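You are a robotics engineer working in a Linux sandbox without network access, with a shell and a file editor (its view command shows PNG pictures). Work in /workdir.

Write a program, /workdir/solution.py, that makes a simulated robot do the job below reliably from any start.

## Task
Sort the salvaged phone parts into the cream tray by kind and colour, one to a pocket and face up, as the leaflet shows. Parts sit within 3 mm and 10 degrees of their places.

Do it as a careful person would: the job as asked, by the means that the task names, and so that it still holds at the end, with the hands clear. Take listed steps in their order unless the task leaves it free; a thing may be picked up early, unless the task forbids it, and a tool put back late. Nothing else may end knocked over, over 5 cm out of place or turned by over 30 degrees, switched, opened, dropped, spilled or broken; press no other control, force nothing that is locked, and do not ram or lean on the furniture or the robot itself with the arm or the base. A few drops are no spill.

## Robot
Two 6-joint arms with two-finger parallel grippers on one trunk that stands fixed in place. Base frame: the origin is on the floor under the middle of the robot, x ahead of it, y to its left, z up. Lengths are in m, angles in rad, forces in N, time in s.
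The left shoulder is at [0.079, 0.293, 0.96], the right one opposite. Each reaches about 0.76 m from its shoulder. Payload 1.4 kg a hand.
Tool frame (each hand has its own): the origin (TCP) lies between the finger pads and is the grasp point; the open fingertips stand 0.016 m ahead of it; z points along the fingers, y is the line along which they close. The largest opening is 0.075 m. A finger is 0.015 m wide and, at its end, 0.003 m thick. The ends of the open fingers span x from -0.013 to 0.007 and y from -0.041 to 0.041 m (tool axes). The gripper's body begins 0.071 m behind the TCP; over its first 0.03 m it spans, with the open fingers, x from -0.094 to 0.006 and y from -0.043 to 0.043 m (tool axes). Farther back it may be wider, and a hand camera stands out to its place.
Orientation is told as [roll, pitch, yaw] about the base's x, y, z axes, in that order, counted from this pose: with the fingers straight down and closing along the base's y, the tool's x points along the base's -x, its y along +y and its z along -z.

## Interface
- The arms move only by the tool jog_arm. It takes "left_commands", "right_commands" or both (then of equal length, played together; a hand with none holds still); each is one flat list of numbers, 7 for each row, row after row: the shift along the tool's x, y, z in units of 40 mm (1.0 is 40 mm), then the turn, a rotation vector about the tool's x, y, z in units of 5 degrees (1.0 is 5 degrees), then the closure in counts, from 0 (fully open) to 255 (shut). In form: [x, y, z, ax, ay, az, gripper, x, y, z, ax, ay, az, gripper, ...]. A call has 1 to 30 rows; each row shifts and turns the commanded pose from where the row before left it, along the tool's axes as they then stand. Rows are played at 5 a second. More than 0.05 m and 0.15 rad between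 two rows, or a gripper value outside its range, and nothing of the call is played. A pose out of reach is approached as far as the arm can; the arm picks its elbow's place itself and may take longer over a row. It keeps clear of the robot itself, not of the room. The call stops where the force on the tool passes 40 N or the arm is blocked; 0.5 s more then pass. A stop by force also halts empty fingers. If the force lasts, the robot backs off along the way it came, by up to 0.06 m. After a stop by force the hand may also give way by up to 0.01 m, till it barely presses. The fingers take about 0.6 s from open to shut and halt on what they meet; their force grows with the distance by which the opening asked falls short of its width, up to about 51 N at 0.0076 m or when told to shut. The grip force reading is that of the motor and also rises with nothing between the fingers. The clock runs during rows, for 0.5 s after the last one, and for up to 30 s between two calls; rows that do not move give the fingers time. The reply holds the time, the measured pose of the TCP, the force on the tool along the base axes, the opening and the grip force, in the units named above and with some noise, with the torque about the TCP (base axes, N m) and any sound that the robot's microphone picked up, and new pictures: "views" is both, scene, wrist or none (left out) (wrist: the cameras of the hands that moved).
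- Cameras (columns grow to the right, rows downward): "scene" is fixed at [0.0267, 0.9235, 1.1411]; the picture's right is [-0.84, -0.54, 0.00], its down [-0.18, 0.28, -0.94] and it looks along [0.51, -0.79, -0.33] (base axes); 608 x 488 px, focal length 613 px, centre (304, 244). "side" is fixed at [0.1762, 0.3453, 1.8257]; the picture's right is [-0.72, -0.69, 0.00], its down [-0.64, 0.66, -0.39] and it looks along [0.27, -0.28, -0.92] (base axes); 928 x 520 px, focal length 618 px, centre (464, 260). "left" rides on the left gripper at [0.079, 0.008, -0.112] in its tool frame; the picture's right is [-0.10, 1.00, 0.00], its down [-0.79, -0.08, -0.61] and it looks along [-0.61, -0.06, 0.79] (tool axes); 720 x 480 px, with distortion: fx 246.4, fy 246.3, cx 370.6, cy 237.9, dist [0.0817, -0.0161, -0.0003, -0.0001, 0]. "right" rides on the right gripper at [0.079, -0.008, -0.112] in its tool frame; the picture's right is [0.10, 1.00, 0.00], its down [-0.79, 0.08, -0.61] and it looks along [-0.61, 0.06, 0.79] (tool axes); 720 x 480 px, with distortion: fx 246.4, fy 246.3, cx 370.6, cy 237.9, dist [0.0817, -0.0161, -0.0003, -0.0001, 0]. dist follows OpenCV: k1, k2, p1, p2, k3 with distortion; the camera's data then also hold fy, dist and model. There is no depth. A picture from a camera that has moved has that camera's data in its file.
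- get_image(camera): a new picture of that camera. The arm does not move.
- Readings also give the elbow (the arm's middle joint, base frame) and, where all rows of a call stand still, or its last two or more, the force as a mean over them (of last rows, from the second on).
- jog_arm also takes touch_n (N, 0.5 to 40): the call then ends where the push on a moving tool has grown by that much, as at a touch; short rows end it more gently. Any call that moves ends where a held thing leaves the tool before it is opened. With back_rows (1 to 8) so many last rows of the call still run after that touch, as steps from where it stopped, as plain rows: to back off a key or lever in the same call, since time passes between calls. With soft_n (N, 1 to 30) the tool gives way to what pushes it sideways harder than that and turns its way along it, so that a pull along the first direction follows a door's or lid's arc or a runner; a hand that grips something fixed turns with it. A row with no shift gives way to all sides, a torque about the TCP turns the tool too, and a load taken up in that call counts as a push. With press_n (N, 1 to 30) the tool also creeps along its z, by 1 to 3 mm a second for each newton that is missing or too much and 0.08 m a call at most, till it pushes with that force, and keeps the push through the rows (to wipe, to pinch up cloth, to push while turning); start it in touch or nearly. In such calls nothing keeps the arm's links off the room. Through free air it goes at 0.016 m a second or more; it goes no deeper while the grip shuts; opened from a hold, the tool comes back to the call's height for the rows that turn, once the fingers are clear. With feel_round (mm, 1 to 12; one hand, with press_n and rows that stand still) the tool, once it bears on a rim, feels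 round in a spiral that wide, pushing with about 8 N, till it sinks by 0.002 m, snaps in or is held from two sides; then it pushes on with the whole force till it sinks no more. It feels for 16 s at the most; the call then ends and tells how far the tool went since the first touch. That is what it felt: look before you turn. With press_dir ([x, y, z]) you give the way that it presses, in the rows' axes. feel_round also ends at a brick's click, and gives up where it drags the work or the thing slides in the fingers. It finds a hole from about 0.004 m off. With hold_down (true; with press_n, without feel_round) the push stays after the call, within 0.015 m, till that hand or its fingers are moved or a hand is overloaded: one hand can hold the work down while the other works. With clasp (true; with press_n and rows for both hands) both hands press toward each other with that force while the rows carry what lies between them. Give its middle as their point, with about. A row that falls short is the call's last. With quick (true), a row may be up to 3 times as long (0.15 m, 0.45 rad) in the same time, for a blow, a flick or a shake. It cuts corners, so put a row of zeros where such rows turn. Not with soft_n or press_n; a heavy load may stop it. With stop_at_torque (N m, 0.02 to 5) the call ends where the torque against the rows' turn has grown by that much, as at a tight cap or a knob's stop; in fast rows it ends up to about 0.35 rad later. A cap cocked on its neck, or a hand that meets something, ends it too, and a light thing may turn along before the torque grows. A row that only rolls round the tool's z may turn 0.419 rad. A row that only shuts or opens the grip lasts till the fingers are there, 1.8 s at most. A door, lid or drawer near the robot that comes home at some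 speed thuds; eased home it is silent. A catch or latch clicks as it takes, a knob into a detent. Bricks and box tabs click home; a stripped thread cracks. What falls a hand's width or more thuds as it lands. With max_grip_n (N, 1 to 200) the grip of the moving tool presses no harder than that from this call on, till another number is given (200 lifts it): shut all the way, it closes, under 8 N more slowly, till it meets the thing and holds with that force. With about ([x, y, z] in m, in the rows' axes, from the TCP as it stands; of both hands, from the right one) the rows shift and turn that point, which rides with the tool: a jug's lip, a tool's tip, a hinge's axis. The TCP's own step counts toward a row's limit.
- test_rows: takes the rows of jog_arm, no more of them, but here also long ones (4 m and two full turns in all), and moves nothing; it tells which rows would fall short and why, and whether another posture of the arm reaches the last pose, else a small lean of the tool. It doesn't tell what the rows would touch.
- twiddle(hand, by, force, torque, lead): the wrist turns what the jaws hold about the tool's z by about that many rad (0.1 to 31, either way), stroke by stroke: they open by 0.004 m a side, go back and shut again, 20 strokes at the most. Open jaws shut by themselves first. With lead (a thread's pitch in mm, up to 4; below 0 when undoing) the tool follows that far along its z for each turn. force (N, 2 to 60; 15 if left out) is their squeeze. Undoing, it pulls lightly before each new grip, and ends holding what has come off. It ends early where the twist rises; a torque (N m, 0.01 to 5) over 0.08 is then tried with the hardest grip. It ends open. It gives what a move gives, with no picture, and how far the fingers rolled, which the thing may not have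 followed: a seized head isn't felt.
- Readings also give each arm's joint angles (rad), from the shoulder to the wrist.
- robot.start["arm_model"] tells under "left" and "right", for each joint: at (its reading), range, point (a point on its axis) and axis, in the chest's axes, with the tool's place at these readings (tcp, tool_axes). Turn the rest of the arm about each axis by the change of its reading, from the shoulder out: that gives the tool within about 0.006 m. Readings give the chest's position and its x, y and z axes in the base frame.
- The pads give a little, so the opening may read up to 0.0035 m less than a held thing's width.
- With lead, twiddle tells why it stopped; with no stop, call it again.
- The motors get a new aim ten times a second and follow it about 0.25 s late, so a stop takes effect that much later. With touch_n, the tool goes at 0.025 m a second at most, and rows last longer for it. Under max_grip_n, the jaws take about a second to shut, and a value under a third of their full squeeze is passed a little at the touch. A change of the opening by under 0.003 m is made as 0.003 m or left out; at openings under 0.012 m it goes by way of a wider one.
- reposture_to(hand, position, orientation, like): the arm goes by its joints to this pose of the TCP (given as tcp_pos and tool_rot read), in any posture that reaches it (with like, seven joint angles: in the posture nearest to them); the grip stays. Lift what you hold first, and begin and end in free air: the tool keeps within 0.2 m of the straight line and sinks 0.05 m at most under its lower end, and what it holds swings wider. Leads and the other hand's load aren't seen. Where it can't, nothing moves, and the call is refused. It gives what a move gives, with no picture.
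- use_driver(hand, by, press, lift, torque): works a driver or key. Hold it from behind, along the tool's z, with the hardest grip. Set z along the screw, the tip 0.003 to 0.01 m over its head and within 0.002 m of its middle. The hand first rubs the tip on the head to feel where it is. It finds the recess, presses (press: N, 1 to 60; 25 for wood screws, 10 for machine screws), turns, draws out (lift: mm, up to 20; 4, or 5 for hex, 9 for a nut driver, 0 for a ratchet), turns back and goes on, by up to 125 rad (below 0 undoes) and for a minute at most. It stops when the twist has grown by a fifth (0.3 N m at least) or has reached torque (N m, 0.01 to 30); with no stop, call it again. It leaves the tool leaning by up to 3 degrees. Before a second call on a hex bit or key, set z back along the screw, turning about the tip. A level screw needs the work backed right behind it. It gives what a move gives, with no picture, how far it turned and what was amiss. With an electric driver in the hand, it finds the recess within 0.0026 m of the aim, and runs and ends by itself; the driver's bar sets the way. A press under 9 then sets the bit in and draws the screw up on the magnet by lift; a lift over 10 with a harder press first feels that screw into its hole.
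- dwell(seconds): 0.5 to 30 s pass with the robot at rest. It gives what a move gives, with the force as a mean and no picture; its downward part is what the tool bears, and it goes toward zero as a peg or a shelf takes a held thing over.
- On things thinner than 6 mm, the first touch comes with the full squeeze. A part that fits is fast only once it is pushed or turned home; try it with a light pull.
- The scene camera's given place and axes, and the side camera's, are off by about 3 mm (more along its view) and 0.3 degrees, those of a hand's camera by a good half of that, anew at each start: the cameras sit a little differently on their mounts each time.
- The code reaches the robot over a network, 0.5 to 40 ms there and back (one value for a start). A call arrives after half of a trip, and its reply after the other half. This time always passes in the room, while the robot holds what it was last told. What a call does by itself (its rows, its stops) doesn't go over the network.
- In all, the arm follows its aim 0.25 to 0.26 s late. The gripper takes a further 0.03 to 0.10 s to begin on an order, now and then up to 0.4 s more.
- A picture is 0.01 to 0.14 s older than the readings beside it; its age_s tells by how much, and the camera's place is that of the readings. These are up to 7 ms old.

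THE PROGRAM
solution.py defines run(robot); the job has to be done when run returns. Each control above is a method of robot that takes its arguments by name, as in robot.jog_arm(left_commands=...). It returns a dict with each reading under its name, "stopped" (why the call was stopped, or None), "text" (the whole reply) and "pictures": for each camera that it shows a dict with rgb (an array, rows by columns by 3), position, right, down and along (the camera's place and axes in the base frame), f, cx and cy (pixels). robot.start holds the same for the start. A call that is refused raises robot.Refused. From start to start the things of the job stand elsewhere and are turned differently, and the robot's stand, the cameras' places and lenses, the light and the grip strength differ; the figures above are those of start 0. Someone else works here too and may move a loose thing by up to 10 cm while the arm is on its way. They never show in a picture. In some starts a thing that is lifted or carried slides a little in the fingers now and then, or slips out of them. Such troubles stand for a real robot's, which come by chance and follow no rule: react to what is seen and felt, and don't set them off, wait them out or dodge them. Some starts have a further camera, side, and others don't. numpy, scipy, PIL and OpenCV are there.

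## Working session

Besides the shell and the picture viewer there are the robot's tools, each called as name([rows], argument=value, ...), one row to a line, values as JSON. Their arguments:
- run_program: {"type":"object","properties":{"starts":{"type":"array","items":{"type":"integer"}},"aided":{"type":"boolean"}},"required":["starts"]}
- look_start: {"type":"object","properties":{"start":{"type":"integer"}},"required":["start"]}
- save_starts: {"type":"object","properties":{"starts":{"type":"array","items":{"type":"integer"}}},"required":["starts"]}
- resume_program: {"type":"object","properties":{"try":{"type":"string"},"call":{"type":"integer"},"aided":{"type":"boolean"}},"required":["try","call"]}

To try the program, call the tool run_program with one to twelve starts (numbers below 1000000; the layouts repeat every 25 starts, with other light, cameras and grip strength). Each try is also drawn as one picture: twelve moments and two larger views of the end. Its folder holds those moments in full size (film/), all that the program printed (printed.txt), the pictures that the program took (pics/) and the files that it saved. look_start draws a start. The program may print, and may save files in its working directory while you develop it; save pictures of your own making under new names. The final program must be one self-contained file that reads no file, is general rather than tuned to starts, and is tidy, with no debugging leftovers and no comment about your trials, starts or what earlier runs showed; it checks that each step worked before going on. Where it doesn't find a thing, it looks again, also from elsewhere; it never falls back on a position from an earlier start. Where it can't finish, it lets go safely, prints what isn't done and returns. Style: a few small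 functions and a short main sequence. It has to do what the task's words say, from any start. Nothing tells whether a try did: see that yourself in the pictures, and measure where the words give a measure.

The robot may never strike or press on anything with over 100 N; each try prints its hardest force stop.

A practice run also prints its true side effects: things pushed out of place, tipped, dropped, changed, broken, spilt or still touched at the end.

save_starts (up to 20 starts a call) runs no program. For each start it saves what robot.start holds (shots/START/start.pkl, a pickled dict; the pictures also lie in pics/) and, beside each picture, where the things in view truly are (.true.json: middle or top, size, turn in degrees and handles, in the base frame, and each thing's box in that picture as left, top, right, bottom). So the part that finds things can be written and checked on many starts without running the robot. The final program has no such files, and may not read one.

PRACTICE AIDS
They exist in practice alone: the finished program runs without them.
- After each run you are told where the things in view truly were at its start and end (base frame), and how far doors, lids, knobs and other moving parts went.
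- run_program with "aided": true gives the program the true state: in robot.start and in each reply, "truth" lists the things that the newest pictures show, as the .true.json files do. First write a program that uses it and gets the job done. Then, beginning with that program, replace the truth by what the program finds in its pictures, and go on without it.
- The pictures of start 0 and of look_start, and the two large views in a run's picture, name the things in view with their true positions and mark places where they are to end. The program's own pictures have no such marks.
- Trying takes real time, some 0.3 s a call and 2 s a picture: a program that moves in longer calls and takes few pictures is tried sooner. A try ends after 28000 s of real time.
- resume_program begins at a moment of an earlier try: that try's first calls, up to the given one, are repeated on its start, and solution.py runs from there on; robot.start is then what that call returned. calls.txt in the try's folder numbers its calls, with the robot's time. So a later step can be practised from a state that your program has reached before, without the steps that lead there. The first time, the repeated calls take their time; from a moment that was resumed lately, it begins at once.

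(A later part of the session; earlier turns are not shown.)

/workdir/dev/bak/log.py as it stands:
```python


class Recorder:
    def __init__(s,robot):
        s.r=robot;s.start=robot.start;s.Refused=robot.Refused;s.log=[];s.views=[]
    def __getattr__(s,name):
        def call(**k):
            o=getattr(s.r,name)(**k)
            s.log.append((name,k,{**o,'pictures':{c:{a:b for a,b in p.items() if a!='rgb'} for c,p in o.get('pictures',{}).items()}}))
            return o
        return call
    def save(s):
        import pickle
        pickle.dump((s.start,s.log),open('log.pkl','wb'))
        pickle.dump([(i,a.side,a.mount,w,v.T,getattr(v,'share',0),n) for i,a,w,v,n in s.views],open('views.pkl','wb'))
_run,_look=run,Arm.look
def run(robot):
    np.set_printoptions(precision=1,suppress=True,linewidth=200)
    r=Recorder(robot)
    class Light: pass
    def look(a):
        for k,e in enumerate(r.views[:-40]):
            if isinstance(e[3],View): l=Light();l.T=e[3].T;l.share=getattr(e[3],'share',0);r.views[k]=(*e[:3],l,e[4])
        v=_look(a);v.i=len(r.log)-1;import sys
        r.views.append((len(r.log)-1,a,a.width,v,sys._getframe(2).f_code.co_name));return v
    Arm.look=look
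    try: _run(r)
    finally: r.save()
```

```bash
cd /workdir; ls; ls runs | tail -3; wc -l dev/p*.py dev/log.py solution.py; cat dev/p1_geometry.py
```

```text
__pycache__
dev
pics
runs
shots
solution.py
start0
018_start26
019_start26
020_start26
   178 dev/p1_geometry.py
   216 dev/p2_vision.py
    43 dev/p3_tray.py
   213 dev/p4_arm.py
    81 dev/p5_scene.py
    96 dev/p6_plan.py
   281 dev/p7_moves.py
   111 dev/log.py
  1219 solution.py
  2438 total
"""Sorts the phone parts into the tray. All places are told from the middle of the tray's floor, where it is first seen."""
from copy import copy
from dataclasses import dataclass, replace
from itertools import product

import cv2
import numpy as np
from scipy.spatial.transform import Rotation

MM = 1e-3
norm, inv = np.linalg.norm, np.linalg.inv


# ---------------------------------------------------------------- geometry

def turn(v):
    return Rotation.from_rotvec(v).as_matrix()


def pose(p, R=np.eye(3)):
    T = np.eye(4)
    T[:3, :3], T[:3, 3] = R, p
    return T


def level(p, yaw=0.0):
    return pose(p, turn([0, 0, yaw]))


def heading(T):
    return np.arctan2(-T[0, 1], T[1, 1])


def flattened(T, z=0):
    return level([*T[:2, 3], z], heading(T))


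def apply(T, P):
    return P @ T[:3, :3].T + T[:3, 3]


def moved(T, d):
    return pose(T[:3, 3] + d[:3], turn(d[3:]) @ T[:3, :3])


def raised(T, dz):
    return pose([0, 0, dz]) @ T


def diff(A, B):
    return np.r_[(A - B)[:3, 3], Rotation.from_matrix(A[:3, :3] @ B[:3, :3].T).as_rotvec()]


def gap(A, B):
    return norm((A - B)[:2, 3])


def rect(x0, x1, y0, y1):
    return np.array([(x0, y0), (x1, y0), (x1, y1), (x0, y1)], float)


def disc(r, x=0, y=0, n=16):
    a = (np.arange(n) + 0.5) * 2 * np.pi / n
    return np.c_[x + r * np.cos(a), y + r * np.sin(a)]


def rounded(x, y, r):
    corners = disc(r, n=24)
    return corners + np.sign(corners) * [x - r, y - r]


def edges(poly, z, inside=(0, 0, 0), depth=0, style=0, step=2.0):
    """Edge points of a polygon in mm: place, tangent, depth of the side below, style, and how the colour inside differs, if known."""
    rows = []
    for a, b in zip(poly, np.roll(poly, -1, 0)):
        n = max(1, int(norm(b - a) / step))
        rows += [[*(a + (b - a) * (i + 0.5) / n) * MM, z * MM, *(b - a) / norm(b - a), 0, depth * MM, style, *inside] for i in range(n)]
    return np.array(rows)


def placed(T, E):
    return np.c_[apply(T, E[:, :3]), E[:, 3:6] @ T[:3, :3].T, E[:, 6:]]


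def cells(P):
    """The index of points in a map of the whole table."""
    return tuple(np.clip(np.rint(P[..., :2] / MM).astype(int) + np.array(MAP) // 2, 0, np.array(MAP) - 1).T)


def paint(canvas, poly, T, value):
    """Fills a polygon (mm, in the frame T) on a map with a pixel for each mm and the origin at its middle."""
    xy = (poly @ T[:2, :2].T + T[:2, 3] / MM + np.array(canvas.shape) // 2)[:, ::-1]
    return cv2.fillPoly(canvas, [(xy * 16).round().astype(np.int32)], float(value), shift=4)


# ---------------------------------------------------------------- the things on the table (sizes in mm)

@dataclass(eq=False)
class Kind:
    name: str
    size: tuple
    edges: np.ndarray
    mark: np.ndarray  # the edges of what is printed in its pocket
    face: float  # the height of the face that is looked for, with its tinted shape, the holes in that, and spots to take its colour from
    tinted: np.ndarray
    holes: tuple
    spots: np.ndarray
    hues: dict = None  # log red / green and log blue / green
    symmetry: int = 1
    grip_at: tuple = (0, 0)  # where to take it by its ends, and by its sides
    tips: tuple = (-2.5, 0.8)  # the best and the greatest height of the fingertips over its underside


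PLATE = np.array([(-11.5, -19.8), (-8.5, -22), (2, -22), (2, -12), (11.5, -12), (11.5, 3.7), (8, 3.7), (8, 15), (3, 15), (3, 22), (-11.5, 22)])
SHIELD, PORT, WINDOW = rect(-10.6, -2.3, 13.8, 21.7), rect(-11.5, -4.1, -4.5, 4.5), rect(-5.4, 5.4, -15.4, 1.2)
LINE, FACING = 1, -1  # styles of edge: a printed line, and one that shows only from its own side
DARK, LIGHT, GOLD, LENS, DYED = (-0.6, -0.6, -0.5), (0.6, 0.6, 0.5), (0.9, 0.4, -0.3), (-0.3, 0.3, 1.1), (0.3, -0.55, -0.8)
BOARD = Kind('board', (23, 44, 3.2),
             np.vstack([edges(PLATE, 0.7, DARK, 0.7), edges(SHIELD, 2.9), edges(PORT, 3.1),
                        edges(disc(2.2, -7.4, -9.5, 8), 2.2, GOLD), edges(rect(7.9, 9.5, -8.3, 2.3), 2.4, GOLD, step=2.5)]),
             edges(rect(-5.72, 5.72, -10.95, 10.95), 0, DARK, step=3.7), 1, PLATE, (SHIELD, PORT),
             np.array([*product((2, 4), range(-9, 14, 3)), *product((-6, -8), (7, 9, 11))]),
             {'blue': (-0.46, 0.37), 'green': (-0.6, -0.54), 'black': (0.03, -0.07)}, grip_at=(-3.5, -4))
HOLDER = Kind('holder', (15, 36, 2), np.vstack([edges(rect(-7.3, 7.3, -18, 18), 1.5, DYED, 1.5), edges(WINDOW[::-1], 1.5, DYED, 1.5)]),
              edges(rect(-3.8, 3.8, -8.95, 8.95), 0, DARK, step=3.5), 1.5, rect(-7.3, 7.3, -18, 18), (WINDOW,),
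              np.array([*product((-6, 6), range(-16, 17, 4)), *product((-3, 0, 3), (-16.7, 3, 9, 16))]), {'red': (1.24, 0.13), 'yellow': (0.23, -0.8), 'purple': (0.41, 0.58)})
BEZEL = Kind('bezel', (32, 32, 3),
             np.vstack([edges(rounded(16, 16, 8.2), 2.3, depth=2.3), edges(disc(9.5, n=24), 3, DARK), edges(disc(3.7, n=10), 3, LENS)]),
             edges(disc(7.44), 0, style=LINE), 3, disc(9.5), (), disc(13.5), symmetry=4)
MODULE = Kind('module', (14, 14, 7.5),
              np.vstack([edges(rect(-6.9, 6.9, -6.9, 6.9), 6, depth=6), edges(rect(-6.4, 6.4, -6.4, 6.4), 6, LIGHT, style=FACING),
                         edges(rect(-7, 7, -7, 7), 0.8, -np.array(GOLD), style=FACING), edges(disc(4.7), 7.3, DARK), edges(disc(2.1, n=10), 7.3, LENS)]),
              edges(disc(2.8), 0, style=LINE), 7.2, disc(1.9), (), disc(6.2), symmetry=4, tips=(2.5, 4))


@dataclass(eq=False)
class Part:
    """A part where it lies, or as a pocket is to hold it. T is the middle of its underside."""
    kind: Kind
    colour: str
    T: np.ndarray
    trust: float = 1

    def __str__(self):
        return self.kind.name if self.kind.symmetry > 1 else f'{self.colour} {self.kind.name}'

    def outline(self, margin=0):
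        x, y = np.array(self.kind.size[:2]) / 2 + margin
        return rounded(x, y, 2 + margin + 6 * (self.kind is BEZEL))

    def touches(self, other, margin):
        a, b = ((part.outline(margin / 2) @ part.T[:2, :2].T + part.T[:2, 3] / MM).astype(np.float32) for part in (self, other))
        return cv2.intersectConvexConvex(a, b)[0] > 0

    def like(self, other):
        return self.kind is other.kind and self.colour == other.colour

    def fills(self, pocket):
        twist = abs((heading(inv(pocket.T) @ self.T) * self.kind.symmetry + np.pi) % (2 * np.pi) - np.pi) / self.kind.symmetry
        return self.like(pocket) and gap(self.T, pocket.T) < 0.0021 and twist < 0.14 and self.T[2, 3] < 0.0014 and self.T[2, 2] > 0.997

    def hides(self, other):
        """Whether other is only another sighting of this part, or of a piece of it."""
        if other.kind is MODULE:
            return gap(self.T, other.T) < 0.013 and (self.kind is MODULE or other.trust < self.trust / 2)
        return gap(self.T, other.T) < (0.012 if other.trust > 0.7 * self.trust else 0.031) and (self.kind is not MODULE or other.kind is BEZEL)


POCKETS = [Part(kind, colour, pose([x * MM, y * MM, 0])) for kind, colour, x, y in (
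    [(BOARD, c, x, y) for c, y in (('blue', 100.3), ('green', 0), ('black', -100.3)) for x in (86.9, 47.8)]
    + [(HOLDER, c, x, y) for c, x in (('red', -7.35), ('yellow', -42.45), ('purple', -77.55)) for y in (-65.2, -124.35)]
    + [(BEZEL, 'black', x, y) for x in (-17.4, -68.55) for y in (43.1, -3.05)]
    + [(MODULE, 'black', x, y) for x in (-17.4, -68.55) for y in (135.5, 97.3)])]
TABLE, MAT_TOP, RIB_TOP, WALL = -7 * MM, -4 * MM, 3 * MM, 3 * MM
MAP = (641, 1201)
RIM, FLOOR = rounded(114.5, 173.5, 30), rounded(102, 160, 18)
DIVIDERS = [rect(18, 24.5, -165, 165), rect(-108, 20, 70, 76.5), rect(-108, 20, -35.5, -29)]
MAT, RIBS = rounded(160, 95, 12), [rect(-148, 156, y - 9, y + 9) for y in (-46, 46)]
```

```bash
cd /workdir/dev; cat p4_arm.py p5_scene.py
```

```text
# ---------------------------------------------------------------- arms

JOINTS = [0, 1, 3, 4, 5, 6]
DOWN = np.diag([-1.0, 1.0, -1.0])
TIP = np.array([0.007, 0, 0.016])  # the lowest corner of the fingers, in the tool's frame
WIDE, GRIP_FORCE = 0.075, 12
LAG, SAG = np.array([4.5, 18.5, 8.5, 6, 7, 7]) / 1000, np.array([0, 4, 0, 1, 0, 0]) / 1000  # how far friction and weight keep each joint off its aim
SCATTER, BACKLASH = np.array([2, 3, 4.5, 3, 2.5, 2]) / 1000, 0.0033
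# An arm's reading errors: six joint offsets, the hand's pose on the wrist, the size of the backlash, the place of the base.
ERROR_SIGMA = np.r_[[0.015] * 6, [0.005] * 3, [0.04] * 3, 0.4, 0.2, 0.2, 0.005]
FOUND = 0.45  # the share of a model's edges that must agree with a picture
MODEL_NOISE = np.diag(np.square([0.0008] * 3 + [0.0035] * 3))


def hand(tip, yaw=0.0, lean=0.0):
    """The tool's pose with the fingertips at tip, pointing down and, by lean, ahead."""
    R = turn([0, 0, yaw]) @ turn([0, -lean, 0]) @ DOWN
    return pose(np.asarray(tip) - R @ TIP, R)


class Arm:
    """One arm. It learns from its camera where the hand truly is, and allows for friction when it moves."""

    def __init__(self, robot, side):
        self.robot, self.side, self.sign = robot, side, 1 if side == 'left' else -1
        model = robot.start['arm_model'][side]
        chest = pose(robot.start['chest position'], Rotation.from_matrix(np.array(robot.start['chest axes']).T).as_matrix())
        self.zero, self.limits = np.array(model['at'])[JOINTS], np.array(model['range'])[JOINTS]
        self.points, self.axes = apply(chest, np.array(model['point'])[JOINTS]), np.array(model['axis'])[JOINTS] @ chest[:3, :3].T
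        self.axes /= norm(self.axes, axis=1, keepdims=True)
        self.tool = chest @ pose(model['tcp'], Rotation.from_matrix(np.array(model['tool_axes']).T).as_matrix())
        self.errors, self.doubt = np.r_[np.zeros(15), -0.727], np.diag(ERROR_SIGMA ** 2)
        self.fix, self.slack, self.opening, self.q, self.parked = np.eye(4), 0.0, WIDE, self.zero, False
        self.read(robot.start)
        self.aim, self.steps, self.urge = self.q, 0, np.zeros(6)
        self.mount = self.given_mount = inv(self.forward(self.q)[0]) @ View(robot.start['pictures'][side]).T

    def forward(self, q):
        T, axes, points = np.eye(4), [], []
        for R, axis, point in zip(turn(self.axes * (q - self.zero)[:, None]), self.axes, self.points):
            axes.append(T[:3, :3] @ axis)
            points.append(apply(T, point))
            T = T @ pose(point - R @ point, R)
        T = T @ self.tool
        return T, np.hstack([np.cross(axes, T[:3, 3] - points), axes]).T

    def model(self, q, slack, errors):
        T, J = self.forward(q + errors[:6] + np.eye(6)[0] * slack * (1 + errors[12]))
        return pose(errors[13:]) @ T @ moved(np.eye(4), errors[6:12]), J

    def true(self, q):
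        T, J = self.model(q, self.slack, self.errors)
        return self.fix @ T, J

    @property
    def T(self):
        return self.true(self.q)[0]

    @property
    def base(self):
        return self.errors[13:]

    def solve(self, T, place, q):
        for _ in range(15):
            F, J = place(q)
            e = diff(T, F)
            if abs(e).max() < 2e-5:
                return q
            d = np.linalg.solve(J.T @ J + 1e-6 * np.eye(6), J.T @ e)
            q = np.clip(q + d / max(1, abs(d).max() / 0.7), *self.limits.T)

    def joints(self, T, margin=0.015):
        """The readings at which the hand is truly at T with the elbow bent, as a straight arm sways. None if out of reach."""
        dx, dy = (T[:3, 3] - self.base - self.points[0])[:2]
        azimuth = np.arctan2(dy, dx)
        q = self.solve(T, self.true, np.array([-azimuth, 0.8, 1.4, 0.5, 1.57, (heading(T) - azimuth + np.pi) % (2 * np.pi) - np.pi]))
        if q is not None and q[2] > 0.42 + 2 * margin and (abs(q - self.limits.mean(1)) < np.ptp(self.limits, axis=1) / 2 - margin).all():
            return q

    def strain(self, T):
        """How awkward a pose is for the arm: infinite out of reach, or where the camera would come near the leaflet."""
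        q = self.joints(T, 0.12)
        if q is None or np.arcsin(T[0, 2]) < min(0.55, 9 * (apply(T, TIP)[0] - 0.055)) - 0.02 and abs(T[1, 3]) < 0.25 and T[0, 3] > 0.04:
            return np.inf
        return 0.25 / (q[2] - 0.4) + (abs(2 * (q - self.limits.mean(1)) / np.ptp(self.limits, axis=1)) ** 4).sum() / 2

    def read(self, reply):
        T = pose(reply[self.side + '_tcp_pos'], Rotation.from_euler('xyz', reply[self.side + '_tool_rot']).as_matrix() @ DOWN)
        q = np.array(reply[self.side + '_joint angles'])[JOINTS]
        F, J = self.forward(q)
        weights = np.array([20, 20, 20, 4, 4, 4])
        q = q + np.linalg.lstsq(np.vstack([J * weights[:, None], np.eye(6)]), np.r_[diff(T, F) * weights, np.zeros(6)], rcond=None)[0]
        self.slack = np.clip(self.slack + self.q[0] - q[0], -BACKLASH, BACKLASH)
        self.q, self.width = q, reply[self.side + '_grip_width']

    def jog(self, steps, **options):
        rows = [float(v) for step in steps for v in (*step, 255 * (1 - self.opening / WIDE))]
        reply = self.robot.jog_arm(**{self.side + '_commands': rows}, views='none', **options)
        self.read(reply)
        if reply['stopped']:
            self.aim, self.steps = self.q, 0
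        return not reply['stopped']

    def drive(self, aim):
        """Takes the commanded pose to that of the joint angles aim, with an even rise or fall. False if the arm was stopped."""
        A, B = self.forward(self.aim)[0], self.forward(aim)[0]
        n = int(max(gap(A, B) / 0.03, abs(A - B)[2, 3] / 0.012, abs(aim - self.aim).sum() / 0.14)) + 1
        path = [self.forward(q)[0] for q in np.linspace(self.aim, aim, n + 1)]
        path = [raised(T, z - T[2, 3]) for T, z in zip(path, np.linspace(A[2, 3], B[2, 3], n + 1))]
        steps = [diff(inv(a) @ b, np.eye(4)) / ([0.04] * 3 + [np.radians(5)] * 3) for a, b in zip(path, path[1:] + [B])]
        self.aim = aim
        return all(self.jog(steps[i:i + 30]) for i in range(0, len(steps), 30))

    def step(self, change):
        """Turns the joints by change, allowing for their friction, and learns from the result where the robot's own aim lies."""
        way, before = np.sign(change) * (abs(change) > 0.001), self.q
        urge = np.maximum(self.urge * way, 0)
        if not self.drive(self.q + change + way * (LAG + urge) - SAG):
            return False
        turned = (self.q - before) * way > 0.001
        self.steps, self.urge = self.steps + 1, way * np.minimum(urge + 0.003, 0.018) * ~turned
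        self.aim = self.aim + turned * np.clip(self.q + way * LAG - SAG - self.aim, -0.02, 0.02) * max(0.12, 1 / (self.steps + 0.5))
        return True

    def miss(self, T):
        """From the fingertips' pose to theirs at T."""
        return diff(T @ pose(TIP), self.T @ pose(TIP))

    def go(self, T, within=0.008, tries=4):
        if gap(T, self.T) > 0.05:
            self.fix = np.eye(4)
        for _ in range(tries):
            q = self.joints(T)
            if q is None or not self.step(q - self.q):
                return False
            if norm(self.miss(T)[:3]) < within:
                return True
        return False

    def settle(self, T, within, depth, tries=16):
        """Creeps up on T, to within so much sideways and in height. As a joint that turns stops a little off, it turns few of them."""
        weights = 1 / np.array([within, within, depth, 0.05, 0.05, 0.045])
        for leeway in np.linspace(1, 1.7, tries):
            F, J = self.true(self.q)
            miss = self.miss(T) * weights
            if max(norm(miss[:2]), *abs(miss[2:])) < leeway:
                return True
            J = np.vstack([J[:3] + np.cross(J[3:].T, F[:3, :3] @ TIP).T, J[3:]]) * weights[:, None]
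            changes = [np.linalg.pinv(J * used) @ miss * used for used in list(product((0, 1), repeat=6))[1:]]
            if not self.step(min(changes, key=lambda d: norm(miss - J @ d) ** 2 + norm(J * (SCATTER * (d != 0) + 0.1 * abs(d))) ** 2)):
                break
        return False

    def shut(self):
        self.opening = 0
        self.jog([np.zeros(6)], max_grip_n=GRIP_FORCE)

    def open(self, by):
        self.opening = min(self.width + by, WIDE)
        self.jog([np.zeros(6)])

    def reckoned(self, view):
        return self.model(view.q, view.slack, self.errors)[0]

    def look(self):
        view = View(self.robot.get_image(camera=self.side)['pictures'][self.side], self.mount, self.width)
        q = self.solve(view.T @ inv(self.given_mount), self.forward, self.q)
        view.q, view.slack = self.q if q is None else q, self.slack
        view.T = self.fix @ self.reckoned(view) @ self.mount
        return view

    def find_fingers(self, view):
        """Sets where the camera sits on the hand, from the outlines of the open fingers."""
        bare = View(view.lens)
        bare.T = self.given_mount
        T, share, _ = fit(finger_edges(self.width), np.eye(4), [bare], [0.002] * 3 + [0.003] * 3, (9, 3, 2, 1.5))
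        if share > 0.6:
            view.T = view.T @ inv(self.mount) @ inv(T) @ self.given_mount
            self.mount = inv(T) @ self.given_mount
        return share > 0.6

    def sight(self, view, landmarks):
        """The hand's pose by the landmarks in a picture, the share of them that agree (None if few are in sight) and the information."""
        centre, steepness = pose((view.T @ inv(self.mount))[:3, 3]), view.steepness(landmarks[:, :3]) * view.shows(landmarks)
        landmarks = landmarks[steepness > np.clip(np.sort(steepness)[-80], 0.25, 0.4)]
        if len(landmarks) < 40:
            return None, None, None
        T, share, H = fit(placed(inv(centre), landmarks), centre, [view], [0.0025] * 3 + [0.008] * 3, (12, 5, 3, 2, 1.5))
        return centre @ inv(T) @ view.T @ inv(self.mount), share, H

    def learn(self, view, seen, H):
        """Updates the reading errors from a picture that showed the hand's pose with information H. False if they can't explain it."""
        noise, errors = inv(H + np.eye(6)) + MODEL_NOISE, self.errors
        for _ in range(4):
            F = self.model(view.q, view.slack, errors)[0]
            J = np.array([diff(self.model(view.q, view.slack, errors + d)[0], F) * 1e5 for d in np.eye(16) * 1e-5]).T
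            surprise, weight = diff(seen, F) + J @ (errors - self.errors), inv(J @ self.doubt @ J.T + noise)
            gain = self.doubt @ J.T @ weight
            before, errors = errors, self.errors + gain @ surprise
            if abs(errors - before).max() < 0.005:
                break
        if surprise @ weight @ surprise > 40:
            return False
        self.errors, self.doubt = errors, self.doubt - gain @ J @ self.doubt
        return True

    def adopt(self, view, seen, H):
        """Takes the hand's pose from a picture, as far as that tells it better than the readings."""
        F = self.reckoned(view)
        T = moved(F, np.linalg.solve(H + inv(MODEL_NOISE) / 2, H @ diff(seen, F)))
        view.T, self.fix = T @ self.mount, T @ inv(F)


# ---------------------------------------------------------------- what is known of the table

SURE = 0.25
WORK_AREA = 0.5  # how far to either side of the tray parts are looked for


class Scene:
    def __init__(self):
        self.tray, self.pockets = np.eye(4), [replace(pocket) for pocket in POCKETS]
        self.parts, self.phantoms, self.mats, self.surveys = [], [], {}, 0
        self.draw_ground()

    def draw_ground(self):
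        self.ground = np.full(MAP, TABLE, np.float32)
        layers = [(poly, T, z) for T in self.mats.values() for poly, z in ((MAT, MAT_TOP), (RIBS[0], RIB_TOP), (RIBS[1], RIB_TOP))]
        layers += [(RIM, self.tray, 0.01), (FLOOR, self.tray, 0)] + [(poly, self.tray, 0.008) for poly in DIVIDERS]
        for pocket in self.pockets:
            x, y = np.array(pocket.kind.size[:2]) / 2
            layers += [(rect(-x - 3, x + 3, -y - 3, y + 3), pocket.T, WALL), (rect(-x - 1, x + 1, -y - 1, y + 1), pocket.T, 0)]
        for poly, T, z in layers:
            paint(self.ground, poly, T, z)

    def height(self, p):
        return self.ground[cells(p)]

    def in_tray(self, T):
        return (abs((inv(self.tray) @ T)[:2, 3]) < RIM.max(0) * MM).all()

    def move_tray(self, T):
        for thing in self.pockets + [part for part in self.parts if self.in_tray(part.T)]:
            thing.T = T @ inv(self.tray) @ thing.T
        self.tray = T
        self.draw_ground()

    def notice(self, view):
        """Adds the parts in a picture. Of two in one place the better sighting stays, and of each sort only the best are taken as sure."""
        seen = [part for part in find_parts(view, self.height) if abs(part.T[1, 3]) < WORK_AREA
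                and not any(part.like(phantom) and gap(part.T, phantom.T) < 0.01 and part.trust < 0.3 for phantom in self.phantoms)]
        loose = self.loose()
        self.parts = [part for part in self.parts if part not in loose]
        for part in sorted(loose + seen, key=lambda part: -part.trust):
            if not any(other.hides(part) for other in self.parts):
                if sum(map(part.like, self.parts)) >= sum(map(part.like, POCKETS)):
                    part.trust = min(part.trust, SURE)
                self.parts.append(part)

    def heights(self, without):
        """The ground with the other parts on it."""
        heights = self.ground.copy()
        for part in sorted(self.parts, key=lambda part: part.T[2, 3] + part.kind.size[2] * MM):
            if part is not without and part.trust > SURE:
                x, y, z = part.kind.size
                paint(heights, part.outline(), part.T, part.T[2, 3] + z * MM + norm(part.T[2, :2] * [x, y]) * MM / 2)
        return np.maximum(heights, self.ground)

    def rooms(self, T):
        """How far beside a part the fingers may come down. In the tray they must not get outside a pocket's walls."""
        return (0.002,) if self.in_tray(T) else (0.005, 0.003)

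    def filling(self, pocket):
        return next((part for part in self.parts if part.trust > SURE and part.fills(pocket)), None)

    def loose(self):
        seated = [self.filling(pocket) for pocket in self.pockets]
        return [part for part in self.parts if part not in seated]

    def in_the_way(self, part, pocket):
        """A loose part that lies on this part or its pocket, or close beside them."""
        return next((other for other in self.loose() if other is not part and other.trust > SURE and (
            other.touches(pocket, 6) or other.touches(part, 6) and other.kind.size[2] > part.kind.size[2])), None)

    def landmarks(self):
        pairs = [(self.filling(pocket), pocket) for pocket in self.pockets]
        return np.vstack([placed(part.T, part.kind.edges[::3]) if part else placed(pocket.T, pocket.kind.mark) for part, pocket in pairs])

    def dark_patches(self):
        """The outlines of the labels and parts in the pockets, in the tray's frame."""
        shapes = [pocket.kind.tinted if self.filling(pocket) else pocket.kind.mark[:, :2] / MM for pocket in self.pockets]
        return [shape + pocket.T[:2, 3] / MM for shape, pocket in zip(shapes, POCKETS)]
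```

```bash
cd /workdir/dev; cat p6_plan.py p7_moves.py
```

```text
# ---------------------------------------------------------------- choosing grips

HOVER = 0.03
LEANS = np.radians([0, 8, 16, 22, 27, 32, 36, 39, 43, 50])
RESTS = sorted(product((-0.17, -0.1, -0.03), np.arange(-0.36, 0.4, 0.035)), key=lambda p: abs(p[1]) + 2 * p[0])  # where parts may wait


@dataclass
class Grip:
    arm: Arm
    kind: Kind
    lean: float
    quarter: int  # quarter turns of the hand against the part

    @property
    def width(self):
        return self.kind.size[1 - self.quarter % 2] * MM

    def on(self, T, slide=0):
        """The hand's pose on a part at T, with the middle of what the slanting fingertips touch at the part's gripping point."""
        kind, across = self.kind, self.quarter % 2
        rise = (1.5 - max(kind.tips[0], -1) + (kind is MODULE) * 4) * MM
        ahead = (min(rise / np.tan(self.lean + 0.07), 0.015 * np.cos(self.lean)) - rise * np.tan(self.lean)) / 2
        if kind is MODULE or T[2, 2] > 0.97:
            middle = np.array([0, 0, kind.size[2] * MM / 2])
            T = level(apply(T, middle) - middle, heading(T))
        point = level(np.r_[kind.grip_at, 0] * np.eye(3)[across] * MM, self.quarter * np.pi / 2)
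        return T @ point @ hand([slide - ahead, 0, kind.tips[0] * MM], 0, self.lean)

    def headroom(self, heights, H, room):
        """The least height of the fingers over what lies under them, as they close from room beside the part."""
        t, u, v = np.meshgrid([0, 0.06, 0.15, 0.3, 0.5, 0.8], np.linspace(0, 1, 12), np.linspace(0, 1, 7))
        x, y = 0.008 - u * (0.017 + 0.022 * t), self.width / 2 + 0.001 + v * (room + 0.003 + 0.0055 * t)
        P = apply(H, np.vstack([np.stack([x, side * y, 0.016 - 0.03 * t], -1).reshape(-1, 3) for side in (1, -1)]))
        return (P[:, 2] - heights[cells(P)]).min()

    def around(self, T, heights, rooms):
        """For picking a part up: a price, the hand's pose, how far what lies there holds the hand up, and the room beside each finger."""
        options = []
        for room, slide in product(rooms, (0, -0.003, 0.003)):
            H = self.on(T, slide)
            lift = max(0, -self.headroom(heights, H, room))
            too_high = max(0, apply(inv(T) @ raised(H, lift), TIP)[2] - self.kind.tips[1] * MM)
            options.append((100 * lift + 1000 * too_high + 150 * (0.005 - room) + 100 * abs(slide), H, lift, room))
        return min(options, key=lambda option: option[0])


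def hovering(H):
    return raised(H, max(0, HOVER - apply(H, TIP)[2]))


def grips(arms, kind, T, surroundings=None, across=False):
    """The grips with which a part can be set down at T or, given its surroundings, picked up there, with their prices."""
    found = {}
    for arm, lean, quarter in product(arms, LEANS, range(0, 4, 1 if across or kind.symmetry > 1 else 2)):
        grip = Grip(arm, kind, lean, quarter)
        if (strain := arm.strain(grip.on(T))) < np.inf and arm.strain(hovering(grip.on(T))) < np.inf:
            key = arm, lean, quarter * (kind.symmetry == 1)
            price = strain + lean ** 2 / 2 + 6 * max(0, lean - 0.55) ** 2 + 0.1 * arm.parked + key[2] % 2
            price += grip.around(T, *surroundings)[0] if surroundings else 0
            found[key] = min(found.get(key, (np.inf,)), (price, grip), key=lambda f: f[0])
    return found


def link(picks, places):
    """The cheapest way to carry a part: its price, and the grips as they stand to the part at the two ends."""
    ways = [(picks[key][0] + places[key][0], picks[key][1], places[key][1]) for key in picks if key in places]
    return min(ways, key=lambda way: way[0], default=(np.inf, None, None))


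def free_rests(heights):
    """Level places with room around them, on the table or a mat."""
    around = (np.c_[disc(0.034, n=60), np.zeros(60)] * np.linspace(0, 1, 12)[:, None, None]).reshape(-1, 3)
    grounds = [(p, heights[cells(around + [*p, 0])]) for p in RESTS]
    return [pose([*p, z[0]]) for p, z in grounds if np.ptp(z) < MM and z[0] < -2 * MM]


def plan(arms, scene, part, pocket):
    """The next move toward a pocket, or aside if that is None: two grips and where it ends. Where one grip won't do, it ends on the table."""
    kind, heights = part.kind, scene.heights(part)
    here = heights, scene.rooms(part.T)
    across = kind.symmetry == 1 and min((price for price, _ in grips(arms, kind, part.T, here).values()), default=np.inf) > 2.5
    picks, places = grips(arms, kind, part.T, here, across), grips(arms, kind, pocket.T) if pocket else {}
    best = *link(picks, places), pocket
    rests = [T for T in free_rests(heights) if gap(T, part.T) > 0.03 and (pocket or abs(T[1, 3]) > 0.07)]
    for tried, rest in enumerate(sorted(rests, key=lambda T: 0 if pocket else gap(T, part.T) + T[0, 3])[:8]):
        if best[0] < 5 + tried or not picks:
            break
        for yaw in np.radians(range(0, 360 // kind.symmetry, 45)):
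            spot = replace(part, T=rest @ level([0, 0, 0], yaw))
            there = grips(arms, kind, spot.T, None, across)
            price, *first = link(picks, there)
            best = min(best, (price + (link(there, places)[0] if pocket else 0), *first, spot), key=lambda way: way[0])
    return best[1:]


# ---------------------------------------------------------------- looking

def rise(arm):
    if apply(arm.T, TIP)[2] > HOVER - 0.008:
        return True
    if arm.joints(hovering(arm.T)) is None:
        return arm.step(np.array([0, -0.07, 0.02, 0, 0, 0]))
    return arm.go(hovering(arm.T))


def travel(arm, H):
    return rise(arm) and arm.go(hovering(H), 0.006)


def park(arm):
    if not arm.parked:
        rise(arm)
        arm.parked = arm.go(hand(arm.base + [0.3, 0.45 * arm.sign, 0.86]), 0.03)


def take_turn(arms, arm):
    for other in arms:
        if other is not arm:
            park(other)
    arm.parked = False


def observe(arm, scene):
    """A picture, placed by the tray if that is in sight. What the arm's errors can't explain is a shift of the tray."""
    view = arm.look()
    seen, share, H = arm.sight(view, scene.landmarks())
    if share is not None and share < FOUND and view.T[2, 3] > 0.07:
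        T = refind_tray(view, scene.tray, scene.dark_patches(), scene.landmarks())
        if T is not None:
            scene.move_tray(T)
            seen, share, H = arm.sight(view, scene.landmarks())
    view.placed = share is not None and share > FOUND
    if view.placed:
        if not arm.learn(view, seen, H):
            shift = flattened(arm.reckoned(view)) @ inv(flattened(seen))
            scene.move_tray(shift @ scene.tray)
            seen = shift @ seen
        arm.adopt(view, seen, H)
    return view


def track(part, view, scene, spread):
    """Updates a part's pose from a close picture. False if it isn't there. Colours are faint at a flat angle."""
    T, share = locate(part.kind, part.T, view, scene.height, spread)
    colour = colour_of(part.kind, T, view)
    if colour == part.colour and share > 0.42 or share > 0.55 and (colour is None or view.steepness(T[:3, 3]) < 0.55):
        part.T, part.trust = T, share * 0.8
        return True
    return False


def calibrate(arm):
    """Finds the tray with this arm's camera, and so where the hand truly is."""
    for x, y, z in ((0.42, 0.05 + 0.08 * arm.sign, 0.93), (0.40, 0.05, 0.86), (0.36, 0.1 * arm.sign, 0.9), (0.46, 0.14 * arm.sign, 0.9)):
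        arm.go(hand(arm.base + [x, y, z], 0, 0.15), 0.02)
        view = arm.look()
        T = find_tray(view) if arm.find_fingers(view) else None
        if T is not None:
            view.T = inv(T) @ view.T
            seen, share, H = arm.sight(view, MARKS)
            if share and share > FOUND and arm.learn(view, seen, H):
                return True
    return False


def look_down(arm, scene, spots, yaw=0):
    """Pictures from over these spots on the table."""
    views = []
    for x, y in spots:
        H = min((hand([x, y, 0.06], yaw, lean) for lean in LEANS), key=lambda H: arm.strain(H) + H[0, 2])
        if arm.strain(H) < np.inf and rise(arm) and arm.go(H, 0.012):
            views.append(observe(arm, scene))
    return views


def survey(arm, scene):
    """Looks over this arm's half of the table, each time from other places, for its mat and the parts."""
    shift, yaw = ((0, 0), (0.025, 0.6), (-0.025, -0.6))[scene.surveys % 3]
    rows = enumerate((0.03, 0.2, 0.36) if arm.sign > 0 else (-0.09, -0.26, -0.42))
    spots = [(x, y + shift) for k, y in rows for x in np.linspace(-0.15 - shift, 0.63 + arm.base[0] if k else 0.04, 4 if k else 3)[::(-1) ** k]]
    views = look_down(arm, scene, spots, yaw)
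    mat = find_mat(views)
    if mat is not None:
        scene.mats[arm.side] = mat
        scene.draw_ground()
    for view in views:
        scene.notice(view)


def search_table(arms, scene):
    loose = scene.loose()
    scene.parts = [part for part in scene.parts if part not in loose]
    for arm in sorted(arms, key=lambda arm: arm.parked):
        take_turn(arms, arm)
        survey(arm, scene)
    scene.surveys += 1


def check_tray(arms, scene):
    """Looks at each part in the tray again, and forgets those that aren't there."""
    views = []
    for arm in sorted(arms, key=lambda arm: arm.parked):
        take_turn(arms, arm)
        spots = [apply(scene.tray, np.array([x, y, 0]))[:2] for y in ((0.11, 0.02) if arm.sign > 0 else (-0.1,)) for x in (-0.07, 0.04)]
        views += look_down(arm, scene, spots)
    for part in [part for part in scene.parts if scene.in_tray(part.T)]:
        clear = [view for view in views if view.placed and view.shows(placed(part.T, part.kind.edges)).mean() > 0.9]
        if not any(track(part, view, scene, 0.002) for view in sorted(clear, key=lambda view: gap(view.T, part.T))[:2]):
            scene.parts.remove(part)


# ---------------------------------------------------------------- moving parts

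class Failed(Exception):
    pass


def need(condition, trouble):
    if not condition:
        raise Failed(trouble)


def holding(grip):
    return grip.arm.opening == 0 and abs(grip.arm.width - grip.width + 0.001) < 0.003


def in_hand(grip, view, guess):
    """The held part's pose in the tool's frame. It is looked for farther off if it seems to have slid."""
    view = copy(view)
    view.T, fits = grip.arm.mount, []
    for spread in (1, 4):
        sigma = np.array([0.001, 0.0005 / spread, 0.001, 0.015, 0.04, 0.015]) * spread
        fits.append(fit(grip.kind.edges, guess, [view], sigma, (5 * spread, 5, 3, 2, 1.5)))
    held, share, _ = fits[int(fits[1][1] > fits[0][1] + 0.1)]
    need(share > 0.35, 'it is not seen in the hand')
    return held


def squared(held):
    """A part's pose in the tool's frame after the fingers have centred it and turned it square to their pads."""
    side = max((held[:3, i] * s for i in (0, 1) for s in (1, -1)), key=lambda axis: axis[1])
    return pose(held[:3, 3] * [1, 0, 1], turn(np.cross(side, [0, 1, 0])) @ held[:3, :3])


def pick(scene, part, grip):
    """Lifts a part and gives its pose in the hand."""
    arm = grip.arm
    _, H, lift, room = grip.around(part.T, scene.heights(part), scene.rooms(part.T))
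    arm.opening = grip.width + 2 * room
    need(travel(arm, H), 'the hand did not get there')
    for close in (False, True):
        need(track(part, observe(arm, scene), scene, 0.002 if close else 0.004), 'it is not there')
        error = part.T[2, 3] - scene.height(part.T[:3, 3])
        if abs(error) < 0.004 and part.T[2, 2] > 0.997 and not scene.in_tray(part.T):
            part.T, arm.fix = raised(part.T, -error), raised(arm.fix, -error)
        _, H, lift, _ = grip.around(part.T, scene.heights(part), [room])
        above, within = (0.003 * (lift > 0), 0.0003 + room / 4) if close else (0.01, 0.003)
        need(arm.settle(raised(H, lift + above), within, 0.001 + above / 5), 'the hand did not settle')
    for _ in range(3 * (lift > 0)):
        arm.go(raised(H, lift - 0.002 * (part.kind is not MODULE)), tries=1)
        if arm.miss(H)[2] + lift > -0.001:
            break
    held = squared(inv(arm.T) @ part.T)
    arm.shut()
    need(holding(grip), 'the fingers missed it')
    part.trust = 0
    need(rise(arm), 'it slipped')
    return held


def place(scene, part, grip, held, goal):
    """Lets the held part go as low over its goal as the fingers can, and looks how it lies."""
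    arm, exact = grip.arm, goal in scene.pockets
    for _ in range(3):
        H = grip.on(goal.T)
        need(travel(arm, H) and holding(grip), 'it did not get there')
        view = observe(arm, scene)
        if gap(grip.on(goal.T), H) < 0.01:
            break
    need(view.placed or not exact, 'the tray is not seen')
    held, R = in_hand(grip, view, held), grip.on(goal.T)[:3, :3]
    for above in (0.005, 0, 0, 0, 0):
        H = pose(goal.T[:3, 3] - R @ held[:3, 3], R)
        lowest = apply(H @ held, np.c_[part.outline() * MM, np.zeros(24)])[:, 2].min() - goal.T[2, 3]
        H = raised(H, max(-grip.headroom(scene.heights(part), H, 0.003), -lowest) + 0.0015)
        there = norm(arm.miss(H)[:2]) < (0.001 if exact else 0.005) and arm.miss(H)[2] > -0.0025
        if there:
            break
        arm.settle(raised(H, above), 0.0006 + above / 5 if exact else 0.003, 0.0013 + above / 5)
        need(holding(grip), 'it slipped')
        if exact:
            observe(arm, scene)
    need(there, 'the hand did not settle')
    let_go(scene, part, arm, held)
    need(track(part, observe(arm, scene), scene, 0.002), 'it is not where it was put')


def let_go(scene, part, arm, held):
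    part.T = flattened(arm.T @ held, scene.height((arm.T @ held)[:3, 3]))
    arm.open(0.007)
    rise(arm)


def put_down(scene, part, grip):
    """Sets down what the hand still holds, at a free place if it can get to one."""
    arm, heights = grip.arm, scene.heights(part)
    poses = [grip.on(T @ level([0, 0, 0], yaw)) for T in free_rests(heights)[:6] for yaw in np.radians(range(0, 360, 45))]
    H = min(poses, key=arm.strain, default=arm.T)
    if arm.strain(H) < np.inf:
        travel(arm, H)
    arm.settle(raised(arm.T, 0.003 - grip.headroom(heights, arm.T, 0.003)), 0.005, 0.002)
    let_go(scene, part, arm, inv(grip.on(np.eye(4))))


def carry(arms, scene, part, pocket):
    """Takes a part one move toward its pocket. After a mishap it lets go safely and finds out where things are."""
    first, last, goal = plan(arms, scene, part, pocket)
    doubtful = part.trust < 0.3
    if first:
        arm = first.arm
        take_turn(arms, arm)
        try:
            return place(scene, part, last, pick(scene, part, first), goal)
        except Failed as trouble:
            print(f'Trouble with a {part}: {trouble}.')
        if arm.opening == 0 and arm.width > 0.005 and part.trust == 0:
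            put_down(scene, part, last)
        elif arm.opening == 0:
            arm.open(max(0.007, first.width + 0.004 - arm.width))
        rise(arm)
        if track(part, observe(arm, scene), scene, 0.004):
            return
    scene.parts.remove(part)
    if doubtful:
        scene.phantoms.append(part)
    else:
        search_table(arms, scene)


def fill(arms, scene, pocket):
    part = None
    for _ in range(8):
        if scene.filling(pocket) or scene.surveys > 12:
            return
        if part not in scene.loose():
            alike = [part for part in scene.loose() if part.like(pocket)]
            part = min(alike, key=lambda part: gap(part.T, pocket.T) - 20 * min(part.trust, 0.33), default=None)
        if part is None:
            search_table(arms, scene)
        elif other := scene.in_the_way(part, pocket):
            carry(arms, scene, other, None)
        else:
            carry(arms, scene, part, pocket)


def run(robot):
    scene, arms = Scene(), [Arm(robot, side) for side in ('left', 'right')]
    for arm in arms:
        take_turn(arms, arm)
        if not calibrate(arm):
            print('Not done: the tray was not found, so no part was sorted.')
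            return
        survey(arm, scene)
    scene.surveys += 1
    for _ in range(3):
        for pocket in scene.pockets:
            fill(arms, scene, pocket)
        check_tray(arms, scene)
        empty = [str(pocket) for pocket in scene.pockets if not scene.filling(pocket)]
        if not empty:
            break
    for arm in arms:
        park(arm)
    print(f'Not done: no {", ".join(empty)} in its pocket.' if empty else 'All parts are in their pockets.')
```

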